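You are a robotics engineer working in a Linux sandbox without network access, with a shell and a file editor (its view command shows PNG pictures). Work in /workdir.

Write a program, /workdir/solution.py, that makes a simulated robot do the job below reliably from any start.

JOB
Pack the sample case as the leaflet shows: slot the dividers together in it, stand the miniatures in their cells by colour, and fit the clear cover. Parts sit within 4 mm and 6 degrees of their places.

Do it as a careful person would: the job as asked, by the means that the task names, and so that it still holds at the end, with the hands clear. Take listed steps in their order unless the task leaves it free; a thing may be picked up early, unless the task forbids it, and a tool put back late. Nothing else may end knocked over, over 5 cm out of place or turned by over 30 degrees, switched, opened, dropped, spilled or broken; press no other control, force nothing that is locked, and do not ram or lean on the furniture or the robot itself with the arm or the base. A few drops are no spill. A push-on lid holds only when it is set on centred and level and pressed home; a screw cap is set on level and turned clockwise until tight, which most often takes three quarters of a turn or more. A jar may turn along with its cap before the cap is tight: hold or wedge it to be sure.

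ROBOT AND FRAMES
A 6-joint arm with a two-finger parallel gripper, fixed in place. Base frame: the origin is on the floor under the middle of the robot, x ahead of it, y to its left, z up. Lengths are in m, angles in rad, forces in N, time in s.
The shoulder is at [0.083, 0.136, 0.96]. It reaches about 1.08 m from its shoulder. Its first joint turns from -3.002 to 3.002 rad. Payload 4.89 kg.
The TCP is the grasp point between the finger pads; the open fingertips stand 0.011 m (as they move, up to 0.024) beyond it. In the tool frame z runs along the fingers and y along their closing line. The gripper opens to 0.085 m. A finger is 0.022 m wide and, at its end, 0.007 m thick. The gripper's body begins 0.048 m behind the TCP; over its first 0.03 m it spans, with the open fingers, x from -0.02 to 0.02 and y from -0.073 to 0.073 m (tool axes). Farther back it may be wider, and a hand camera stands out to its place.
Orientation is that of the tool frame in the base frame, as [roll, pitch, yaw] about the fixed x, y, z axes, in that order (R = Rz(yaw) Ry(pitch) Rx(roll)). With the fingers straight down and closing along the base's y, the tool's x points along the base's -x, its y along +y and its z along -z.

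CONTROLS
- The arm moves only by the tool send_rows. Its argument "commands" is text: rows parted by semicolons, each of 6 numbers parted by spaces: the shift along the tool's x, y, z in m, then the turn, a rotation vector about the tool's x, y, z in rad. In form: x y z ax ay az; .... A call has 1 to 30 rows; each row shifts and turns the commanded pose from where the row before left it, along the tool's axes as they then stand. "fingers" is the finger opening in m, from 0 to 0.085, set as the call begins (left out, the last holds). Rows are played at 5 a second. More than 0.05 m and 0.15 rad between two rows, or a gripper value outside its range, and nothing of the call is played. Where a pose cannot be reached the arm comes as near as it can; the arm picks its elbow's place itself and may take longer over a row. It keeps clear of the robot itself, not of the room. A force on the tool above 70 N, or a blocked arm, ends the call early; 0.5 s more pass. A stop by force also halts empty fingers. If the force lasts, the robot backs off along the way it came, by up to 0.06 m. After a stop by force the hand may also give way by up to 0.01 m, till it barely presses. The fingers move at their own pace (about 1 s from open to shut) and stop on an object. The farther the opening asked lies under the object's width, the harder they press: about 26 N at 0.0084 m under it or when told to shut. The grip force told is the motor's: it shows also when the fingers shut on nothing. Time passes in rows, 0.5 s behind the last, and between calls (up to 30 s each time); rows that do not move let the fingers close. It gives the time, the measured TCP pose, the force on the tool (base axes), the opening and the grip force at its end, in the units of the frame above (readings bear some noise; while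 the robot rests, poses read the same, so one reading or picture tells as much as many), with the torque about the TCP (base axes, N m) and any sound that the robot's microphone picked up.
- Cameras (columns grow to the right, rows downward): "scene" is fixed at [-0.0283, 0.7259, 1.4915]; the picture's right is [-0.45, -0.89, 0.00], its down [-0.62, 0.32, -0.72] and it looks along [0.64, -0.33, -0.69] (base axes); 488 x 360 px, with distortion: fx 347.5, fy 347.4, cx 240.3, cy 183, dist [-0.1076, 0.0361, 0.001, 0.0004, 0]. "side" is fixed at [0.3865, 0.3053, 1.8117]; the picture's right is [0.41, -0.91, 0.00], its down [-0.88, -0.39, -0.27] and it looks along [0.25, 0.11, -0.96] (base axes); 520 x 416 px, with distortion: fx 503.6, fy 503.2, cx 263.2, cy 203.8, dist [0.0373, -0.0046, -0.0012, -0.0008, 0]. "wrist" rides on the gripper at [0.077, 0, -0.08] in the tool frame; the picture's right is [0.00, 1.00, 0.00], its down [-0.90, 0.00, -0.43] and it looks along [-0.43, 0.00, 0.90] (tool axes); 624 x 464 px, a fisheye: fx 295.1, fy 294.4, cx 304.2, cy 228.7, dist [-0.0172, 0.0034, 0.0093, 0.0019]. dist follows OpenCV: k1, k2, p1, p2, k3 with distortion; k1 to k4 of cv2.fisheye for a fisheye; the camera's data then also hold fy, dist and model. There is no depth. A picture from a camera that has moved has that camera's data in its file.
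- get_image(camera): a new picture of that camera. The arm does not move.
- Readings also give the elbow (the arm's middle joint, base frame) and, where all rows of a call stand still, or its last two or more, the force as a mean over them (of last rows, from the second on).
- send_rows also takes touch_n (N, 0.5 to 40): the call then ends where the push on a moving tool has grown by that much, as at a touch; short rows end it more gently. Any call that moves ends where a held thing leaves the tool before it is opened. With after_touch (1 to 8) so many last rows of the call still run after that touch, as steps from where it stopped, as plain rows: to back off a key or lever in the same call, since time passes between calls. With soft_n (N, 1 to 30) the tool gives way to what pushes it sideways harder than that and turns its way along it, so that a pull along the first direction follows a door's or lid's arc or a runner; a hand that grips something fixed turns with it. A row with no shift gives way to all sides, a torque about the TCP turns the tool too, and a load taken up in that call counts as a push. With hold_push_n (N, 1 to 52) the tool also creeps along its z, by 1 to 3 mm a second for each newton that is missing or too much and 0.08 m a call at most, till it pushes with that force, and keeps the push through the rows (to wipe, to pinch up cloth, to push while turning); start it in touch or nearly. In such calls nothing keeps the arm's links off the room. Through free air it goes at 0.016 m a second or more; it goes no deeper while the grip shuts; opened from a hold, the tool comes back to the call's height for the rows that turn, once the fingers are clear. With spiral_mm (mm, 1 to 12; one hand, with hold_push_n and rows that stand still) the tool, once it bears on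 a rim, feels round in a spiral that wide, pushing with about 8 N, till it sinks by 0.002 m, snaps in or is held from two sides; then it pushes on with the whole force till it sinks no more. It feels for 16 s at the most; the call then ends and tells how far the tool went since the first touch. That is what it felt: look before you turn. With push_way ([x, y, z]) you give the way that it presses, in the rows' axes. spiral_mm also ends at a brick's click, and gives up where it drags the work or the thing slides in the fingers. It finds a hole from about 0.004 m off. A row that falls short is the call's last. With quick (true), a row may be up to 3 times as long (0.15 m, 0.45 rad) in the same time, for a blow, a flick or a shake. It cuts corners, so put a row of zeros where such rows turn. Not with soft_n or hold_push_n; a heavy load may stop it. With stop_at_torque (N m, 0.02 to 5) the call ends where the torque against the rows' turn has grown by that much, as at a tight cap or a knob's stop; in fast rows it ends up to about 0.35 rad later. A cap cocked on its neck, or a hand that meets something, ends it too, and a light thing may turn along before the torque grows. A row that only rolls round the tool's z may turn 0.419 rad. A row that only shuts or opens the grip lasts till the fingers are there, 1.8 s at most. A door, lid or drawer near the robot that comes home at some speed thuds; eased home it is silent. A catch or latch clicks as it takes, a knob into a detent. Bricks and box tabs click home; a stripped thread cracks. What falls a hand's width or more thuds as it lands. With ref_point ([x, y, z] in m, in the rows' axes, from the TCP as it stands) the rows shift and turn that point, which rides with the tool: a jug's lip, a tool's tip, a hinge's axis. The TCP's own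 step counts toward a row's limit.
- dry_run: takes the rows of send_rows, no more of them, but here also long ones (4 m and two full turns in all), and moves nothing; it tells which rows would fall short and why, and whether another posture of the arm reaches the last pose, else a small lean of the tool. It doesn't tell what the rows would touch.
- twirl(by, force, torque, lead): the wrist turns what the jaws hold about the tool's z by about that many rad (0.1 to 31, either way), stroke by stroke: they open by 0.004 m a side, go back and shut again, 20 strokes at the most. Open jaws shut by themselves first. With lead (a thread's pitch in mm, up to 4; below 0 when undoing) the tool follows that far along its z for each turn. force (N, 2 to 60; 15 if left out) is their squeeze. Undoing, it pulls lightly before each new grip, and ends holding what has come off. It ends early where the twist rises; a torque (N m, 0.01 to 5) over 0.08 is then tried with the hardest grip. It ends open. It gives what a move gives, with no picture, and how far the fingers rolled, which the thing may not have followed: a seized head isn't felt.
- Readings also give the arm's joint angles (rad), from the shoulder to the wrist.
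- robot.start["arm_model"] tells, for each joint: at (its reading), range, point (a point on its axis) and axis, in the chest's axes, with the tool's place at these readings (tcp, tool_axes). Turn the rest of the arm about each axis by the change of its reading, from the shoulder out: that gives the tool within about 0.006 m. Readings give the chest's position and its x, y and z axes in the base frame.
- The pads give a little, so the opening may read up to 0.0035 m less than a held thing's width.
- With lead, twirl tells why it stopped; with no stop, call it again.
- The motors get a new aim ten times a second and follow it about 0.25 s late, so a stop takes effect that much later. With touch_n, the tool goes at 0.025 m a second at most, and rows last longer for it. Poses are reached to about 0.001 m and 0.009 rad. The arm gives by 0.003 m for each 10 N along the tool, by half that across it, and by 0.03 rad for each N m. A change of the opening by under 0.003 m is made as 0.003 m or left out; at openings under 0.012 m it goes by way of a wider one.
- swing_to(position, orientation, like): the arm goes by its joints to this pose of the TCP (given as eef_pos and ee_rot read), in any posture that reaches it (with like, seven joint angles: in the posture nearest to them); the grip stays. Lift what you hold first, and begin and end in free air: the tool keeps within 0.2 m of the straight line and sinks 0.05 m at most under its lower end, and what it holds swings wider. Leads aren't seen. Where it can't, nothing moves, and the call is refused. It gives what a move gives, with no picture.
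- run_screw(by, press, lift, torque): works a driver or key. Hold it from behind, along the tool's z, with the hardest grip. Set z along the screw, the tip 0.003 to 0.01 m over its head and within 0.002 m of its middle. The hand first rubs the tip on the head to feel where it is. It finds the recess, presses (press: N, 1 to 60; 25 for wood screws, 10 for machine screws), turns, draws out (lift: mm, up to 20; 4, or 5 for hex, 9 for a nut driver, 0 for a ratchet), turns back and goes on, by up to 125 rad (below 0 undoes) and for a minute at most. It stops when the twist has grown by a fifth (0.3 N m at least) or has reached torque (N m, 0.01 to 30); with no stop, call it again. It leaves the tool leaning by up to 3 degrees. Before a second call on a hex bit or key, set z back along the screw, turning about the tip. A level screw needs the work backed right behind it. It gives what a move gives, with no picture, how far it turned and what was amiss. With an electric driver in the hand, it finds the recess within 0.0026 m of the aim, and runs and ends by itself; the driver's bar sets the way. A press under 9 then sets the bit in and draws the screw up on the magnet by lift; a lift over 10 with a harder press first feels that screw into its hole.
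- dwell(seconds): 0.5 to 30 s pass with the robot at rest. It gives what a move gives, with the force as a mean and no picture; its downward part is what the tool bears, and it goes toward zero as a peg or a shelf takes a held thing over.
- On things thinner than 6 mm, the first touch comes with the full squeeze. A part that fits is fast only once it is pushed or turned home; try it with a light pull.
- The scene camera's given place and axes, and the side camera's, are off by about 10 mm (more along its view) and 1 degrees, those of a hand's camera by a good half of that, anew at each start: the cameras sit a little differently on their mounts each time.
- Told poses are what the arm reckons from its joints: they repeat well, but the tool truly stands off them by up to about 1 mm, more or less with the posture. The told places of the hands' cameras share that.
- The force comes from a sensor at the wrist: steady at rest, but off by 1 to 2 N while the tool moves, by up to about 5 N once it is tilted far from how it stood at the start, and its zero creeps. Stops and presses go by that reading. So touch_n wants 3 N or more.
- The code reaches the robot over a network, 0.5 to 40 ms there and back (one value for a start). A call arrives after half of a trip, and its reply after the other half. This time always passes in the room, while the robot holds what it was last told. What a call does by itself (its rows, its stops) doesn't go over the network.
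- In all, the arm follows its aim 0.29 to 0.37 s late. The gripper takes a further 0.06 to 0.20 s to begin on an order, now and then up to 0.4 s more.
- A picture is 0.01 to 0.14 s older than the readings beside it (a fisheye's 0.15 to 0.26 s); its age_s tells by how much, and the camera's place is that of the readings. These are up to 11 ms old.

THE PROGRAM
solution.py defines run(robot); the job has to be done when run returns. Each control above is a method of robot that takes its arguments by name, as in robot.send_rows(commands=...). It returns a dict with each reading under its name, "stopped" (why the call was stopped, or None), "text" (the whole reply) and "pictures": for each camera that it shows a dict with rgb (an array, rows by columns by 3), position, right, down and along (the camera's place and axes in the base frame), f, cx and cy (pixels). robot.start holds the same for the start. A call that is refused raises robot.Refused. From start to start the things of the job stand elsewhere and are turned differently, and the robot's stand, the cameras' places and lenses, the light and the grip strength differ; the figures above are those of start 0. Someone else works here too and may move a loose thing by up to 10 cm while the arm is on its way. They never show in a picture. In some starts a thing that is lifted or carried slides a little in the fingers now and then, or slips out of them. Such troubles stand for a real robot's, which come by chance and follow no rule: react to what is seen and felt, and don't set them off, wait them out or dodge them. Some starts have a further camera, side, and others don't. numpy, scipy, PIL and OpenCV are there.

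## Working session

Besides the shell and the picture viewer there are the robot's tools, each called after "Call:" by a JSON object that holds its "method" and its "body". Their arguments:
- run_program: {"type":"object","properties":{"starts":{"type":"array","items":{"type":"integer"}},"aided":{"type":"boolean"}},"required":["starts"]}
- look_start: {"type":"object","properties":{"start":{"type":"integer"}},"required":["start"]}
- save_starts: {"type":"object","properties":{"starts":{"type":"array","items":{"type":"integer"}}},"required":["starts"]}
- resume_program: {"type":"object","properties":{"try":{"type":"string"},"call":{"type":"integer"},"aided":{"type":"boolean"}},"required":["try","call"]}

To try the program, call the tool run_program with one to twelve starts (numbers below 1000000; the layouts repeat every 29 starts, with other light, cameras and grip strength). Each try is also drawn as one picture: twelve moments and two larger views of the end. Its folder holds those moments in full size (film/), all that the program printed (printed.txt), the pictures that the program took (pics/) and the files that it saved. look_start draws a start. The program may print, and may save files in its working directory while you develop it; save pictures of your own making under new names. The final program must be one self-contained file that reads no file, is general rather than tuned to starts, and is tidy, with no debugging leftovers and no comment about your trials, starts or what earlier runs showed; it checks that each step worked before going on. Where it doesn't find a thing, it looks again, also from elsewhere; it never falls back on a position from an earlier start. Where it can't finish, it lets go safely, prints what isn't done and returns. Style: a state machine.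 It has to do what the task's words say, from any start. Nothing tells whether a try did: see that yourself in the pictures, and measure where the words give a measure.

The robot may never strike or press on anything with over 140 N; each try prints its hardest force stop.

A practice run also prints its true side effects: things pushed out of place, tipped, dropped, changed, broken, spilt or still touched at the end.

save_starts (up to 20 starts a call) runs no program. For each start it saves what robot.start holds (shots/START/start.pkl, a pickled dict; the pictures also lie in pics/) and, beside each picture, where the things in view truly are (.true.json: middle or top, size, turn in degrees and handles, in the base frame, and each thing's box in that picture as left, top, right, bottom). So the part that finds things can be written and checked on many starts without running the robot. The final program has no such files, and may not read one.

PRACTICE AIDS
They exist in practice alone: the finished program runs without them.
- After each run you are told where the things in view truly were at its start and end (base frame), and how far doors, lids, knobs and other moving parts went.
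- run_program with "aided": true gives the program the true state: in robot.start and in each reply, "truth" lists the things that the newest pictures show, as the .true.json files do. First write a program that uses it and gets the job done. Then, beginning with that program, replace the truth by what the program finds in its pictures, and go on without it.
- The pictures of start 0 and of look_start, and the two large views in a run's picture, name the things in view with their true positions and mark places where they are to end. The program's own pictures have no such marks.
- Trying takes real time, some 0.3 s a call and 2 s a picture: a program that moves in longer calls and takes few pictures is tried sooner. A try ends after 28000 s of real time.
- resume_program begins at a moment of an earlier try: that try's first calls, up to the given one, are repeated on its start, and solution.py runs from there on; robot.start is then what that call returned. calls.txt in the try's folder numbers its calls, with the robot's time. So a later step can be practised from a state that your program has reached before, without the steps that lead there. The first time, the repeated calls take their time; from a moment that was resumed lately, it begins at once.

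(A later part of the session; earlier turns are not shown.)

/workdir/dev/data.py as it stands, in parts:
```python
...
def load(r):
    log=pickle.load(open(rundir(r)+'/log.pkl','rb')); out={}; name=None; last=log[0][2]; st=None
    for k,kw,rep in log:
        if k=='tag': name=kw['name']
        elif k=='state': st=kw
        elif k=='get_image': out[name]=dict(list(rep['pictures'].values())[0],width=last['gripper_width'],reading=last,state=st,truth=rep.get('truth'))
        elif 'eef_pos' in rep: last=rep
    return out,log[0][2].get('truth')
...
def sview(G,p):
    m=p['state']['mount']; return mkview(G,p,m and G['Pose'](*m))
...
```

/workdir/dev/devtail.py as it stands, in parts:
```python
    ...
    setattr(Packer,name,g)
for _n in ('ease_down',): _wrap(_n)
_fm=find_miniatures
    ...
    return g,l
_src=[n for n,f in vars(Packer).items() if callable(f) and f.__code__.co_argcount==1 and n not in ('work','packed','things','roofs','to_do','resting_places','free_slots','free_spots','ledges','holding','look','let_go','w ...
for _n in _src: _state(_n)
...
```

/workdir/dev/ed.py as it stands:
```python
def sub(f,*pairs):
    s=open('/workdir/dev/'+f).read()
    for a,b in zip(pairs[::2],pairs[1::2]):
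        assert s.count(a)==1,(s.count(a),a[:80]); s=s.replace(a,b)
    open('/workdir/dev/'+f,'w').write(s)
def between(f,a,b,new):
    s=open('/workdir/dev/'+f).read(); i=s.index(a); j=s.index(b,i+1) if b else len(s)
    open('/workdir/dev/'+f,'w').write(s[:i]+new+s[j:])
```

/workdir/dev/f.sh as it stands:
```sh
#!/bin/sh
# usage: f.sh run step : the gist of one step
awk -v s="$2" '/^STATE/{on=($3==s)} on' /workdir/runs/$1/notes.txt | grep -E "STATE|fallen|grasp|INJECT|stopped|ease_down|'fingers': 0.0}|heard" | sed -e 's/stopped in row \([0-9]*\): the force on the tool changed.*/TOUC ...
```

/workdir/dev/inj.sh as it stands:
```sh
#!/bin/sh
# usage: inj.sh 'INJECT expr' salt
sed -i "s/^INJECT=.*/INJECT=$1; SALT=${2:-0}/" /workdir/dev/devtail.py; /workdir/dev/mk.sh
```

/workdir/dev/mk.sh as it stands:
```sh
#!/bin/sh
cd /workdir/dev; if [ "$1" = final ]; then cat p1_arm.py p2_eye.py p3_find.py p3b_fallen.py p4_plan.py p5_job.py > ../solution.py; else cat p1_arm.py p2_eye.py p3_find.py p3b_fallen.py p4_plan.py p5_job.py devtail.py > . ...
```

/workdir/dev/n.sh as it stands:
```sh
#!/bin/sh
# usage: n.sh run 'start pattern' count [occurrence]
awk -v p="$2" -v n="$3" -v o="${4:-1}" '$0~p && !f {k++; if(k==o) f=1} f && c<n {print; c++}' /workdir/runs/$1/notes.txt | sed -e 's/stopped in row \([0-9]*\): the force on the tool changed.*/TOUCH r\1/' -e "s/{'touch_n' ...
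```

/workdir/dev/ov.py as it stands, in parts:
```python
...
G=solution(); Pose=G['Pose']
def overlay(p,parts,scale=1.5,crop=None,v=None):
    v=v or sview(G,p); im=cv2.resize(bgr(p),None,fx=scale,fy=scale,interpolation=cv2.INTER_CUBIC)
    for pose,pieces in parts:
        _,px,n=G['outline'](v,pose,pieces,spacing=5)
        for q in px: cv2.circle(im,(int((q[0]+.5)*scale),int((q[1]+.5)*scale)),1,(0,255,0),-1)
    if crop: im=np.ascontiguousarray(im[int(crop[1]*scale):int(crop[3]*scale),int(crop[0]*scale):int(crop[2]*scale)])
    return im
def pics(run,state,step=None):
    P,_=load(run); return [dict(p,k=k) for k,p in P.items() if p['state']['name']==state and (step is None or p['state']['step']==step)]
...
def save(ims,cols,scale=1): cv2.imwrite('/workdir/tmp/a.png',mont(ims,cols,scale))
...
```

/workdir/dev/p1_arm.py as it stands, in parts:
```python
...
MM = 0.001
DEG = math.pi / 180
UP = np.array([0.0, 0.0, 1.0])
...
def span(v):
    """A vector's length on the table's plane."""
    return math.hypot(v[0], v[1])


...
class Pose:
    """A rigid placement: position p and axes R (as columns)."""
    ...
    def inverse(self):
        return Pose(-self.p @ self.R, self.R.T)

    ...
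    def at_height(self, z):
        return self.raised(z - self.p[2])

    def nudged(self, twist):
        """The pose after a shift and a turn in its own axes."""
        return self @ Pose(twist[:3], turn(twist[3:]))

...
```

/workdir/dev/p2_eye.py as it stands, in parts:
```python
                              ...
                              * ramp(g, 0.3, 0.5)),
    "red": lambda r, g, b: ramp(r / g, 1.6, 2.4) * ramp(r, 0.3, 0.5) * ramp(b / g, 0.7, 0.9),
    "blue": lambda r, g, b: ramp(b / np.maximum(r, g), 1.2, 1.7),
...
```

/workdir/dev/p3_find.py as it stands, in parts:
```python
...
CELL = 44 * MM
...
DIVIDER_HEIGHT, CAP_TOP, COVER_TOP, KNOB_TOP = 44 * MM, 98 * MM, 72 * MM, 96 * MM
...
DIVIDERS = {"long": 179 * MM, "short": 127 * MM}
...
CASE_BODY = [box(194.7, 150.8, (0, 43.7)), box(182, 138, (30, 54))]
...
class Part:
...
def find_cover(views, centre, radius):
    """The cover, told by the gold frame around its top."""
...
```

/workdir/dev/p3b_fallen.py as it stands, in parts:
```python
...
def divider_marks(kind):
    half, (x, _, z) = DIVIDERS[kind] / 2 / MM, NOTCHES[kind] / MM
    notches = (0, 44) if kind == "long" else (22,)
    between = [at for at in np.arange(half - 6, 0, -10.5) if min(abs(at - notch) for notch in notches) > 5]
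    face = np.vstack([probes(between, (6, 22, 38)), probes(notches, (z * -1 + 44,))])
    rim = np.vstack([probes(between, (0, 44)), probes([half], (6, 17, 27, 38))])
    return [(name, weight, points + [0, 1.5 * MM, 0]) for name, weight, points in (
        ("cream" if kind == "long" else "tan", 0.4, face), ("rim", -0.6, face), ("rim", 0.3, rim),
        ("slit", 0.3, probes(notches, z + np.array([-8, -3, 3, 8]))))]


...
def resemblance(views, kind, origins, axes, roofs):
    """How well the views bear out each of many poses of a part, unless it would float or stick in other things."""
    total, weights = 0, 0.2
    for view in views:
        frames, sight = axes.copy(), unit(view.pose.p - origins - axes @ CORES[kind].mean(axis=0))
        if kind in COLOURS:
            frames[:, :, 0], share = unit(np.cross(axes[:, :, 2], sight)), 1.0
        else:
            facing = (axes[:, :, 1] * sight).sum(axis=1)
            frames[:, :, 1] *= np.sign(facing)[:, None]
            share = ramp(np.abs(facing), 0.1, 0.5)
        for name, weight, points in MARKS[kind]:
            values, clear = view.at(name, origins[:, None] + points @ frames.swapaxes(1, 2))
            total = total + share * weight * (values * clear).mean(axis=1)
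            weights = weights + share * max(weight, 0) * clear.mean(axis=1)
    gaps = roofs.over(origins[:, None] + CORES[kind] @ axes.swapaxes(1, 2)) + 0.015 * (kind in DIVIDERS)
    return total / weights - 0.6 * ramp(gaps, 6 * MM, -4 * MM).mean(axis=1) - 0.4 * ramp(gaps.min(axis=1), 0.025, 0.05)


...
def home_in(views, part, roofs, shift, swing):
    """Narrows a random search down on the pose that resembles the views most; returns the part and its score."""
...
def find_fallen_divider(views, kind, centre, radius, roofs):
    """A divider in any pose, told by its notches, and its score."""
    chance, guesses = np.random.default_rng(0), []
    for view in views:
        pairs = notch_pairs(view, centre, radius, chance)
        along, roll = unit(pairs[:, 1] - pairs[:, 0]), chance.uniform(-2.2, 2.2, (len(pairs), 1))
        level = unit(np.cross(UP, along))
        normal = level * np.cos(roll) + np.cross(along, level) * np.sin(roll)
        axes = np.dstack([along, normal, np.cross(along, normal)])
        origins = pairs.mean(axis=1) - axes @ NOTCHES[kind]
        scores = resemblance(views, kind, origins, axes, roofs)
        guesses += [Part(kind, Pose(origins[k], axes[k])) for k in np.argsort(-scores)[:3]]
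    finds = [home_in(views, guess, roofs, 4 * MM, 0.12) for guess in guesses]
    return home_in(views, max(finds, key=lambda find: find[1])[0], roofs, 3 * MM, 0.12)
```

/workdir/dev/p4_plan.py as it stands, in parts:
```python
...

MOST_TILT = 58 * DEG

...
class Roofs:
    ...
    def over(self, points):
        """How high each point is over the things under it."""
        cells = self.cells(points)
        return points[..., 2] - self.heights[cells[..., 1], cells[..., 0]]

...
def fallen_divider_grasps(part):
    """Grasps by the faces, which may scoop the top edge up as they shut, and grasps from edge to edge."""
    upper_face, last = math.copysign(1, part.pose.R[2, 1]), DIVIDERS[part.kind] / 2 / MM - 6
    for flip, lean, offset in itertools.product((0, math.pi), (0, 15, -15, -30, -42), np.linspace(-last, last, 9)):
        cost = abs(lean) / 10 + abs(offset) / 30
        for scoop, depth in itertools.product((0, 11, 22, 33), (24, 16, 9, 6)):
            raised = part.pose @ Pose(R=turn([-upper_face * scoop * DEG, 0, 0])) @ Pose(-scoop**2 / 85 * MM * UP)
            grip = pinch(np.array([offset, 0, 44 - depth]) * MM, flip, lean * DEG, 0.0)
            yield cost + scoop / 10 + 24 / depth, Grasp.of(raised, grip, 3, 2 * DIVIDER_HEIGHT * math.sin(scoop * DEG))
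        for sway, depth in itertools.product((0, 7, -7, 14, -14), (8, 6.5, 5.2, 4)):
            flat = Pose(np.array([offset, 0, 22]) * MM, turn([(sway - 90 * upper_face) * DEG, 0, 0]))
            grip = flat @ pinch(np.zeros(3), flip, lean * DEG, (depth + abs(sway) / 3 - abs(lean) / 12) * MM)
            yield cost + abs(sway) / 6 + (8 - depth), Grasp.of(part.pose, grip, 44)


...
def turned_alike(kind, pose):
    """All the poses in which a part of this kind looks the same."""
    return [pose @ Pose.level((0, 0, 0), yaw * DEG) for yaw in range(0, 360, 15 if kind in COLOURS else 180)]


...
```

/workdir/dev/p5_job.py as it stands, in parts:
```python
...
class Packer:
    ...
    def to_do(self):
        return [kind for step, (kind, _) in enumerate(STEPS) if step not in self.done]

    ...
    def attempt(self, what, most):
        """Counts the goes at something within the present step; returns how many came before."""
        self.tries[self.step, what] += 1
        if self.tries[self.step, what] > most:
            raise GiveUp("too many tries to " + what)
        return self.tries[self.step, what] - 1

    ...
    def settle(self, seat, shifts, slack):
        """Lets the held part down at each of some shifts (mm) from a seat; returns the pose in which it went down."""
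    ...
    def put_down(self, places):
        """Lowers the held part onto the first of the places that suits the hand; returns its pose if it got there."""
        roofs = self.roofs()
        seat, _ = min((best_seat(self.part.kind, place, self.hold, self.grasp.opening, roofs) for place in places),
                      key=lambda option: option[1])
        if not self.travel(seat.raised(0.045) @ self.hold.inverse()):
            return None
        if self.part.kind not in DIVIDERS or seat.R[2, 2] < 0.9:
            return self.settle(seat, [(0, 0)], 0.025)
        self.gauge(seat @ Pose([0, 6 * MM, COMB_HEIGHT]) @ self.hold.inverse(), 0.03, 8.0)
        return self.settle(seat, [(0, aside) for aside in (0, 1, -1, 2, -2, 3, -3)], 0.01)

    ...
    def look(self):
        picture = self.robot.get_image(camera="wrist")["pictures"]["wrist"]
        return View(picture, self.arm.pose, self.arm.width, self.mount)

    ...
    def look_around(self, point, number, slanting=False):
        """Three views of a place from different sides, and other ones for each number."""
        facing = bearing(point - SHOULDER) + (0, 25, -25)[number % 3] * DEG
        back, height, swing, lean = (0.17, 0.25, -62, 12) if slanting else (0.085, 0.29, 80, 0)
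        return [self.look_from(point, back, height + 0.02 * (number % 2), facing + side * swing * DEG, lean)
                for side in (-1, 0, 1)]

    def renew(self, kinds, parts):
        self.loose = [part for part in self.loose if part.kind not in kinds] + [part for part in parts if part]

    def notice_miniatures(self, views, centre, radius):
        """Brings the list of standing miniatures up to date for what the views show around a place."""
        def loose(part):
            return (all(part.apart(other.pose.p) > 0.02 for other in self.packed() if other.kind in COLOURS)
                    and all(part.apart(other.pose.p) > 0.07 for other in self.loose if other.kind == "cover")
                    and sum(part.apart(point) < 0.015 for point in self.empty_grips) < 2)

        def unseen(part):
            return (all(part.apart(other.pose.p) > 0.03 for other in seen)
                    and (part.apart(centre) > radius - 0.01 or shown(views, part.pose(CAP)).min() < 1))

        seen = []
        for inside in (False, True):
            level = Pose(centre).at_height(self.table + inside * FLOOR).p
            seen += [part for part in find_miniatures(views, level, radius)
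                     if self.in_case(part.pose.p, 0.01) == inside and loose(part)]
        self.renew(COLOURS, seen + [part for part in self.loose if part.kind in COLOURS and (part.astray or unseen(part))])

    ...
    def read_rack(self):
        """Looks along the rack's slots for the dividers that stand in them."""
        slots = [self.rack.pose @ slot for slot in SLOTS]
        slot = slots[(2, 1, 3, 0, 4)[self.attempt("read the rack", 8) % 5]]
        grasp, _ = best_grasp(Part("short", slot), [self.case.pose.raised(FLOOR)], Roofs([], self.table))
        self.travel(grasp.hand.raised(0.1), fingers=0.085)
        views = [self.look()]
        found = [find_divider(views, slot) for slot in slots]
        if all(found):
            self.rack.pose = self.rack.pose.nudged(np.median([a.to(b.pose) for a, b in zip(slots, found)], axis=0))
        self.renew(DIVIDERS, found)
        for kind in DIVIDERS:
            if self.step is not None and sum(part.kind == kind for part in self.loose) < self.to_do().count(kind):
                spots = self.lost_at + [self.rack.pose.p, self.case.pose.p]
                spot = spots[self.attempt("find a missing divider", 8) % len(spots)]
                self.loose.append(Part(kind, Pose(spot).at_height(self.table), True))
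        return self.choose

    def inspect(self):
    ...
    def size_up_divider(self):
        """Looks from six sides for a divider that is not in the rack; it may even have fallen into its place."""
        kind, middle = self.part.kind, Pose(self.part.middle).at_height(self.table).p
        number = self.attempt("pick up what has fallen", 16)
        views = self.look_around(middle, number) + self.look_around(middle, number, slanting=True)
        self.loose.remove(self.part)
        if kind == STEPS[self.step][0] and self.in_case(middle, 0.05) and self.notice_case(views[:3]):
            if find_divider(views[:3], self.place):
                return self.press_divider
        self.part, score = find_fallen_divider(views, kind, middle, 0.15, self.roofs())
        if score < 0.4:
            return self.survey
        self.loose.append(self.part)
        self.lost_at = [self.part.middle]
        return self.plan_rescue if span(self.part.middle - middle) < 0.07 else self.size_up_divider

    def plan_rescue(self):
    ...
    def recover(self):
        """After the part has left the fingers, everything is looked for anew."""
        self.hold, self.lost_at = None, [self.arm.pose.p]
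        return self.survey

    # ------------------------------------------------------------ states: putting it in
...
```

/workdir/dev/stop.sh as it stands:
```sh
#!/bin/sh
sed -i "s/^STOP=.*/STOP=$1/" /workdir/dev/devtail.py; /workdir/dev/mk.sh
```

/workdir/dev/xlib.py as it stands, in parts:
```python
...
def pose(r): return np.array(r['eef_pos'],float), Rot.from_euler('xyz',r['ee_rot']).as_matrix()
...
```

View /workdir/tmp/a.png

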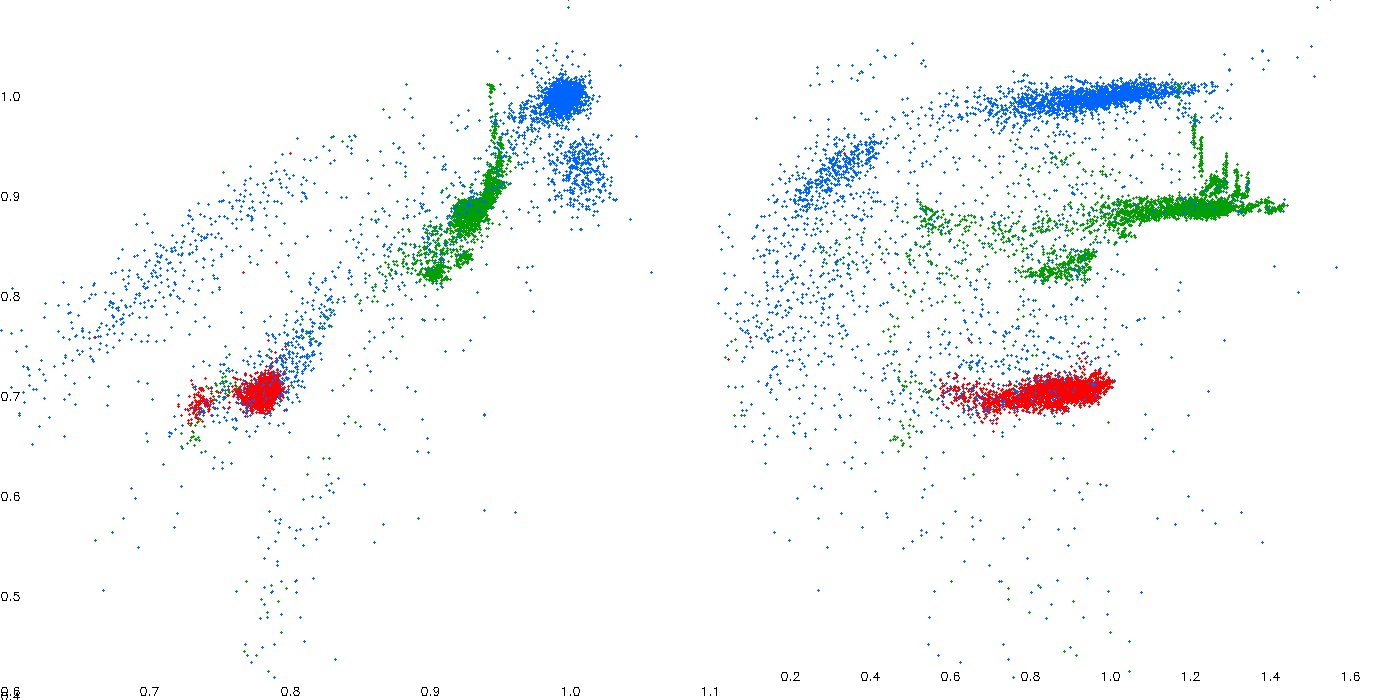

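```bash
cd /workdir/dev; cp p2_eye.py /workdir/tmp/p2_v022.py; cp p3b_fallen.py /workdir/tmp/p3b_v022.py; cp p4_plan.py /workdir/tmp/p4_v022.py; cp p5_job.py /workdir/tmp/p5_v022.py
cat > t50.py <<'E'
# kind classification at read_rack with old and new cream
from ov import *
import glob
ramp=G['ramp']; MM=.001
G['LIKENESS']['new']=lambda r,g,b: ramp(g/r,.83,.88)*ramp(g/r,.98,.955)*ramp(b/g,.7,.78)*ramp(g,.3,.45)
res={'long':[],'short':[],'none':[]}
for d in sorted(glob.glob('/workdir/runs/020_*')+glob.glob('/workdir/runs/018_*')+glob.glob('/workdir/runs/017_*')+glob.glob('/workdir/runs/02[12]_*')):
    try: P,_=load(d)
    except Exception as e: continue
    for p in P.values():
        st=p['state']
        if not st or st['name']!='approach' or st['kind'] not in ('long','short') or not st.get('rack'): continue
        v=sview(G,p); rack=Pose(*st['rack'])
        for k,PP,a in st['loose']:
            if k in res and not a and np.linalg.norm(PP[0]-st['part'][0])<.001:
                slot=Pose(*PP); along,across=np.arange(-150,151),np.arange(-5,5.1,.5)
                middle=slot(np.stack(np.meshgrid(along[110:190]*MM,across*MM,.044),axis=-1)[:,:,0])
                res[k].append([(G['lay']([v],n,middle).sum(axis=1)/(G['shown']([v],middle).sum(axis=1)+5)).max() for n in ('cream','new')])
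for k in ('long','short'):
    a=np.array(res[k]); print(k,len(a),np.percentile(a,[0,2,10,50,90,98,100],axis=0).T)
E
python3 t50.py
```

```text
long 70 [[0.35 0.62 0.66 0.77 0.87 0.88 0.89]
 [0.87 0.88 0.92 0.93 0.94 1.03 1.21]]
short 71 [[0.   0.   0.   0.02 0.12 0.17 0.2 ]
 [0.   0.   0.   0.31 0.63 0.73 0.82]]
```

```bash
cd /workdir/dev; python3 - <<'E'
from ed import *
sub('p2_eye.py','''    "red": lambda''','''    "birch": lambda r, g, b: (ramp(g / r, 0.83, 0.88) * ramp(g / r, 0.98, 0.955) * ramp(b / g, 0.70, 0.78)
                              * ramp(g, 0.3, 0.45)),
    "red": lambda''')
sub('p3b_fallen.py','"cream" if kind == "long"','"birch" if kind == "long"','ramp(np.abs(facing), 0.1, 0.5)','ramp(np.abs(facing), 0.15, 0.7)','z * -1 + 44','44 - z')
E
python3 t48.py 2 6 7 10 11 12 17 18 19 22 23 24 27 28 29 16
```

```text
2 short tilt 0 found 0.53 err 1 true 0.53 ang 0 w 3.1 [1.   0.21 0.81 0.19] 4.0s
6 short tilt 0 found 0.48 err 2 true 0.48 ang 0 w 3.3 [1.   0.27 0.76 0.21] 3.8s
7 short tilt 0 found 0.44 err 1 true 0.44 ang 1 w 2.3 [1.   0.3  0.74 0.15] 4.0s
10 long tilt 46 found 0.77 err 1 true 0.77 ang 0 w 3.4 [1.   0.22 0.92 0.94] 5.3s
11 long tilt 0 found 0.38 err 4 true 0.34 ang 6 w 2.8 [0.54 0.54 0.82 0.77] 5.2s
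12 long tilt 41 found 0.62 err 7 true 0.64 ang 25 w 5.8 [0.88 0.41 0.97 0.91] 5.2s
17 long tilt 19 found 0.57 err 1 true 0.57 ang 0 w 2.4 [0.89 0.33 0.86 0.71] 5.0s
18 long tilt 19 found 0.43 err 44 true 0.51 ang 0 w 2.3 [0.91 0.32 0.85 0.5 ] 5.5s
19 long tilt 39 found 0.53 err 1 true 0.53 ang 0 w 2.0 [1.   0.39 0.93 0.58] 5.9s
22 long tilt 24 found 0.19 err 5 true 0.16 ang 0 w 1.1 [0.77 0.71 0.86 0.3 ] 5.4s
23 long tilt 24 found 0.63 err 2 true 0.62 ang 0 w 1.9 [0.93 0.28 0.9  0.71] 5.7s
24 long tilt 0 found 0.32 err 2 true 0.33 ang 2 w 2.5 [0.85 0.47 0.68 0.31] 5.6s
27 long tilt 0 found 0.33 err 7 true 0.28 ang 10 w 3.1 [0.78 0.6  0.88 0.27] 5.6s
28 long tilt 34 found 0.64 err 1 true 0.64 ang 0 w 2.0 [0.97 0.23 0.74 0.75] 5.8s
29 long tilt 90 found 0.90 err 1 true 0.90 ang 1 w 5.6 [0.99 0.04 0.96 0.9 ] 5.7s
16 long tilt 90 found 0.58 err 2 true 0.58 ang 1 w 6.0 [1.   0.07 0.93 0.9 ] 5.0s
```

```bash
cd /workdir/dev; ./f.sh 022_start20 2 | head -40; echo; ./f.sh 022_start11 0 | head -60;  ./f.sh 022_start11 1 | head -60
```

```text
@approach @take  #99 t183 1 {'fingers': 0.0} [842.3 347.9 781.9] F [-1.09 -0.42 -0.01] w2.9 
@carry  INJECT drop at row 10 of 18
 #103 t189 1 {'fingers': 0.0} [666.6 460.5 901.1] F [-0.48 0.1 -0.05] w0.0 
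@recover @survey @take_stock @read_rack @choose @size_up_divider  fallen short 0.89 [696. 464. 796.] tilt 90 err [-0.2 -0.2 0.8] true tilt 90
@plan_rescue  grasp lack 0.0 thick 44 tilt 2 phi 90 slant -0.00 extra 0 at [-58. -5. 22.]
@take  #135 t263 1 {'fingers': 0.0} [751.8 472.9 813.4] F [-0.71 0.39 -0.11] w44.2 
@set_aside  #141 t278 5 t6.0 [683.8 169.7 834.2] F [-0.6 0. 0.5] w44.2 TOUCH r5
 ease_down -> -0.7 mm
@choose @size_up_divider  fallen short 0.77 [731. 137. 814.] tilt 91 err [ 0.1 -1.4 1.4] true tilt 90
@plan_rescue  grasp lack 0.0 thick 44 tilt 15 phi 76 slant -0.27 extra 0 at [ 0. 10. 20.]
@take  #158 t318 1 {'fingers': 0.0} [729.6 134.2 827.3] F [-0.05 0.9 3.04] w43.2 
@set_aside  ease_down -> -3.8 mm
@choose @size_up_divider  fallen short 0.80 [732. 137. 814.] tilt 91 err [ 0.6 -0.6 1.3] true tilt 90
@plan_rescue  grasp lack 0.0 thick 44 tilt 1 phi 90 slant -0.02 extra 0 at [ 0. 3. 22.]
@take  #182 t374 1 {'fingers': 0.0} [731.6 137.5 834. ] F [-0.78 0.64 2.02] w44.2 
@set_aside  ease_down -> -4.0 mm
@choose @size_up_divider  fallen short 0.79 [732. 137. 814.] tilt 91 err [-0. -0.7 1.1] true tilt 90
@plan_rescue  grasp lack 0.0 thick 44 tilt 1 phi 90 slant 0.02 extra 0 at [-29. -3. 22.]
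@take  #205 t422 1 {'fingers': 0.0} [708.1 154.3 833.8] F [-1.12 0.52 1.84] w44.2 
@set_aside  ease_down -> -3.8 mm
@choose @size_up_divider  fallen short 0.79 [731. 137. 814.] tilt 92 err [ 0.5 -0.6 1.3] true tilt 90
@plan_rescue  grasp lack 0.0 thick 44 tilt 16 phi 76 slant 0.27 extra 0 at [ -0. -10. 20.]
@take  #227 t465 1 {'fingers': 0.0} [730.1 135. 827.4] F [-1.01 0.82 4.09] w42.9 
@set_aside  ease_down -> -3.9 mm
@choose @size_up_divider  fallen short 0.79 [732. 138. 814.] tilt 91 err [ 0.7 -0.5 1.1] true tilt 90
@plan_rescue  grasp lack 0.0 thick 44 tilt 1 phi 90 slant 0.02 extra 0 at [-29. -3. 22.]
@take  #249 t509 1 {'fingers': 0.0} [708.4 153.3 833.6] F [-0.56 0.36 1.66] w44.2 
@set_aside  ease_down -> -4.2 mm
@choose @size_up_divider  fallen short 0.78 [731. 137. 815.] tilt 92 err [ 0.2 -0.9 1.5] true tilt 90
@plan_rescue  grasp lack 0.0 thick 44 tilt 16 phi 76 slant -0.27 extra 0 at [ 0. 10. 20.]
@take  #271 t557 1 {'fingers': 0.0} [729.2 134.5 827.3] F [-0.02 0.85 2.53] w42.9 
@set_aside  ease_down -> -3.6 mm
@choose @size_up_divider  fallen short 0.77 [732. 137. 815.] tilt 91 err [ 0.3 -0.9 1.5] true tilt 90
@plan_rescue  grasp lack 0.0 thick 44 tilt 15 phi 76 slant -0.27 extra 0 at [ 0. 10. 20.]
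@take  #294 t610 1 {'fingers': 0.0} [731.5 135. 827.5] F [0.56 1.18 2.76] w42.9 
@set_aside  #299 t618 5 t6.0 [730.6 134. 828.7] F [-0.7 0.3 -0.1] w42.9 TOUCH r5
 ease_down -> -3.3 mm
@choose @size_up_divider  fallen short 0.80 [732. 137. 814.] tilt 91 err [ 0.1 -1. 1. ] true tilt 90
@plan_rescue  grasp lack 0.0 thick 44 tilt 15 phi 76 slant -0.26 extra 0 at [ 0. 8. 20.]
@take  #318 t666 1 {'fingers': 0.0} [730.4 134.7 827.5] F [0.02 0.48 1.48] w43.2 

@approach @take  #33 t60 1 {'fingers': 0.0} [941.1 302.4 781.1] F [0. 0.19 0.35] w2.7 
@carry  INJECT drop at row 5 of 19
 #37 t67 1 {'fingers': 0.0} [824.3 331.3 900.3] F [ 0.74 0.13 -0.04] w0.0 
@recover @survey @take_stock @read_rack @choose @size_up_divider  fallen long 0.58 [892. 297. 781.] tilt 40 err [ 1.9 -0.6 0.8] true tilt 41
@size_up_divider  fallen long 0.59 [892. 298. 781.] tilt 38 err [ 2. -0.2 0.9] true tilt 41
@plan_rescue  grasp lack 0.0 thick 3 tilt 5 phi 0 slant -0.09 extra 48 at [-63. -0. 20.]
@take  #80 t161 1 {'fingers': 0.0} [839.6 334.2 793.6] F [ 0.09 -0.38 0.18] w2.7 
@set_aside  #85 t172 16 t8.0 [900.7 351.8 794.6] F [-0.1 -0.5 0.9] w2.7 TOUCH r16
 #88 t176 5 t6.0 [896.8 347. 786.9] F [ 0.3 -0.2 0.7] w2.7 TOUCH r5
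 ease_down -> 6.7 mm
@choose @size_up_divider  fallen short 0.30 [911. 272. 772.] tilt 41 err [ -8.3 -10.9 3.8] true tilt 0
@survey @take_stock @read_rack @choose @approach @take  #123 t246 1 {'fingers': 0.0} [939. 304.4 781.4] F [0.17 0.39 0.24] w2.7 
@carry  #125 t250 19 [713.7 428.2 900.3] F [-0.1 0. 0.2] w0.0 stopped in row 14: the held thing left the tool; the co
@recover @survey @take_stock @read_rack @choose @size_up_divider  fallen long 0.77 [775. 335. 746.] tilt 92 err [ 0.6 -0.7 1.4] true tilt 87
@size_up_divider  fallen long 0.84 [775. 335. 745.] tilt 87 err [ 0.8 -0.6 0.1] true tilt 87
@plan_rescue  grasp lack 0.0 thick 44 tilt 3 phi 90 slant -0.05 extra 0 at [-21. 4. 22.]
@take  #168 t343 1 {'fingers': 0.0} [794.6 342.6 764.3] F [-0.88 0.8 3.55] w44.0 
@set_aside  ease_down -> -5.0 mm
@choose @size_up_divider  fallen long 0.52 [777. 130. 742.] tilt 88 err [ 1.1 -1.5 0.9] true tilt 90
@plan_rescue  grasp lack 43.5 thick 3 tilt 56 phi 15 slant 0.82 extra 48 at [-83. -0. 38.]
```

```bash
cd /workdir/dev; cat > t51.py <<'E'
from ov import *
ims=[]
for run,k in (('022_start11',-6),('022_start11',-2),('022_start20',7),('022_start20',10)):
    q=pics(run,'size_up_divider'); p=q[k]; st=p['state']; Part=G['Part']
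    cov=[Part(k,Pose(*P)) for k,P,a in st['loose'] if k=='cover'][0]
    print(run,np.round(cov.pose.p*1e3),np.degrees(cov.pose.yaw),'part',np.round(cov.pose.inverse()(st['part'][0])*1e3))
    ims.append(overlay(p,[(Pose(*st['part']),G['SOLIDS'][st['kind']])],1.0))
save(ims,2)
E
python3 t51.py; ./n.sh 022_start11 '#168 ' 14
```

```text
022_start11 [853.  81. 741.] 145.71158851234114 part [72.  0. 78.]
022_start11 [853.  81. 741.] 145.71158851234114 part [72.  0. 78.]
022_start20 [784. 215. 740.] 55.98295960304058 part [-72.   0.  78.]
022_start20 [784. 215. 740.] 55.98295960304058 part [-72.   0.  78.]
 #168 t343 1 {'fingers': 0.0} [794.6 342.6 764.3] F [-0.88 0.8 3.55] w44.0 
 #169 t344 3 [794.4 342.4 782.9] F [-0.2 -0.5 0.3] w44.0 
STATE set_aside 0 long
 #170 t350 26 [763.6 115.2 883. ] F [-0.03 -0.54 0.47] w44.0 
 #171 t351 1 [763.6 115.2 883. ] F [ 0. -0.4 0.3] w44.0 
 #172 t354 9 t6.0 [762.9 114.9 840.5] F [-0.2 -0.6 0.6] w44.0 
 #173 t355 5 t6.0 [764.1 114.5 832.6] F [-0.1 -0.4 0.3] w44.0 
 ease_down -> -5.0 mm
 #174 t357 1 {'fingers': 0.056999999999999995} [764.1 114.5 832.7] F [-0.14 -0.35 0.48] w56.8 
 #175 t358 4 [763.7 114.7 888. ] F [-0.24 -0.51 0.38] w56.8 
STATE choose 0 long
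STATE size_up_divider 0 long
 #176 t361 9 {'fingers': 0.085} [776.3 140.6 970.6] F [-0.36 -0.57 0.28] w84.8 
 PIC 71
```

View /workdir/tmp/a.png

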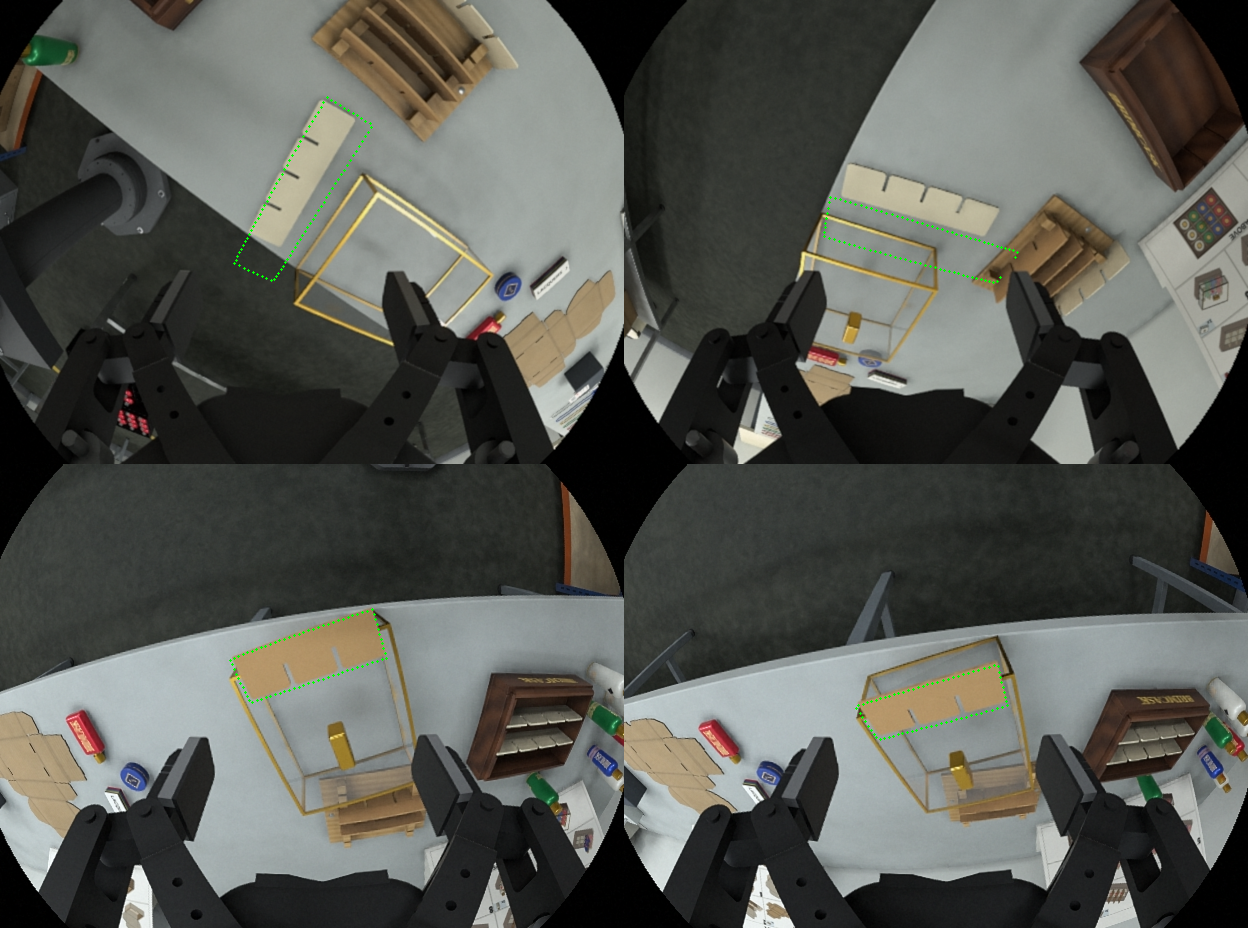

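```bash
cd /workdir/dev; python3 - <<'E'
from ed import *
sub('p4_plan.py','MOST_TILT = 58 * DEG','MOST_TILT = 61 * DEG',
 'itertools.product((0, 11, 22, 33), (24, 16, 9, 6))','itertools.product((0, 11, 22, 31, 35), (24, 16, 9, 6))',
 'yield cost + abs(sway) / 6 + (8 - depth), Grasp','yield cost + abs(sway) / 6 + (20 - depth), Grasp')
sub('p3b_fallen.py','''    finds = [home_in(views, guess, roofs, 4 * MM, 0.12) for guess in guesses]
    return home_in(views, max(finds, key=lambda find: find[1])[0], roofs, 3 * MM, 0.12)''',
'''
    def best(parts):
        return max((home_in(views, part, roofs, 4 * MM, 0.12) for part in parts), key=lambda find: find[1])

    top = best(guesses)[0].pose @ Pose(DIVIDER_HEIGHT * UP)
    return best(Part(kind, top.nudged(np.array([shift * CELL, 0, 0, roll * DEG, 0, 0])) @ Pose(-DIVIDER_HEIGHT * UP))
                for shift, roll in ((0, 0), (0, 20), (0, -20), (1, 0), (-1, 0)))''')
sub('p5_job.py','(0.17, 0.25, -62, 12) if slanting','(0.18, 0.2, -62, 28) if slanting',
'''        for kind in DIVIDERS:
            if self.step is not None and sum(part.kind == kind for part in self.loose) < self.to_do().count(kind):
                spots = self.lost_at + [self.rack.pose.p, self.case.pose.p]
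                spot = spots[self.attempt("find a missing divider", 8) % len(spots)]
                self.loose.append(Part(kind, Pose(spot).at_height(self.table), True))
        return self.choose
''','''        kind = self.to_do()[0]
        if self.step is not None and sum(part.kind == kind for part in self.loose) < self.to_do().count(kind):
            spots = [self.rack.pose.p, self.case.pose.p] + self.lost_at
            self.loose.append(Part(kind, Pose(spots[self.attempt("find a missing divider", 9) % len(spots)]), True))
        return self.choose
''',
'''        if score < 0.4:
            return self.survey
        self.loose.append(self.part)
        self.lost_at = [self.part.middle]
        return self.plan_rescue if span(self.part.middle - middle) < 0.07 else self.size_up_divider
''','''        in_rack = self.rack.pose.inverse() @ self.part.pose
        slotted = in_rack.R[2, 2] > 0.98 and in_rack.p[2] < 0.012 and np.abs(in_rack.p[:2]).max() < 0.07
        sure = score > 0.4 and span(self.part.middle - middle) < 0.07
        if slotted or score < 0.2 or not sure and self.attempt("make out a fallen divider", 16) % 3 == 2:
            return self.survey
        self.loose.append(self.part)
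        self.lost_at = [self.part.middle]
        return self.plan_rescue if sure else self.size_up_divider
''',
'''        """After the part has left the fingers, everything is looked for anew."""
        self.hold, self.lost_at = None, [self.arm.pose.p]
        return self.survey
''','''        """After the part has left the fingers, a divider is looked for under the hand and anything else all over."""
        self.hold, self.lost_at = None, [self.arm.pose.p]
        if self.part.kind not in DIVIDERS:
            return self.survey
        self.loose.append(Part(self.part.kind, self.arm.pose, True))
        return self.choose
''',
'''        if self.part.kind not in DIVIDERS or seat.R[2, 2] < 0.9:
            return self.settle(seat, [(0, 0)], 0.025)
''','''        if self.part.kind in DIVIDERS and seat.R[2, 2] < 0.9 and self.cover_has_moved():
            return None
        if self.part.kind not in DIVIDERS or seat.R[2, 2] < 0.9:
            return self.settle(seat, [(0, 0)], 0.025)
''',
'''    def notice_miniatures(self''','''    def cover_has_moved(self):
        """Looks at the cover under the hand and brings its pose up to date."""
        known = next(part for part in self.loose if part.kind == "cover")
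        found = find_cover([self.look()], known.pose.p, 0.15)
        self.renew(("cover",), [found or known])
        return not found or min(np.abs(pose(CASE_BODY[0]) - known.pose(CASE_BODY[0])).max()
                                for pose in turned_alike("cover", found.pose)) > 2.5 * MM

    def notice_miniatures(self''')
sub('devtail.py',"'holding','look',","'holding','look','cover_has_moved',", "for _n in ('ease_down',)","for _n in ('ease_down','cover_has_moved')")
E
python3 t48.py 11 12 18 24 27; grep -n "def put_down" -A16 p5_job.py
```

```text
11 long tilt 0 found 0.38 err 4 true 0.34 ang 6 w 2.8 [0.54 0.54 0.82 0.77] 6.1s
12 long tilt 41 found 0.64 err 2 true 0.64 ang 3 w 5.8 [0.88 0.41 0.97 0.91] 5.6s
18 long tilt 19 found 0.52 err 1 true 0.51 ang 0 w 2.3 [0.91 0.32 0.85 0.5 ] 5.9s
24 long tilt 0 found 0.33 err 2 true 0.33 ang 3 w 2.5 [0.85 0.47 0.68 0.31] 5.9s
27 long tilt 0 found 0.33 err 7 true 0.28 ang 10 w 3.1 [0.78 0.6  0.88 0.27] 6.4s
174:    def put_down(self, places):
175-        """Lowers the held part onto the first of the places that suits the hand; returns its pose if it got there."""
176-        roofs = self.roofs()
177-        seat, _ = min((best_seat(self.part.kind, place, self.hold, self.grasp.opening, roofs) for place in places),
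178-                      key=lambda option: option[1])
179-        if not self.travel(seat.raised(0.045) @ self.hold.inverse()):
180-            return None
181-        if self.part.kind in DIVIDERS and seat.R[2, 2] < 0.9 and self.cover_has_moved():
182-            return None
183-        if self.part.kind not in DIVIDERS or seat.R[2, 2] < 0.9:
184-            return self.settle(seat, [(0, 0)], 0.025)
185-        self.gauge(seat @ Pose([0, 6 * MM, COMB_HEIGHT]) @ self.hold.inverse(), 0.03, 8.0)
186-        return self.settle(seat, [(0, aside) for aside in (0, 1, -1, 2, -2, 3, -3)], 0.01)
187-
188-    def let_go(self):
189-        self.arm.fingers(self.grasp.opening)
190-        self.hold = None
```

```bash
cd /workdir/dev; ./inj.sh '[(range(0,3),1)]' 5
```

```text
1834 ../solution.py
```

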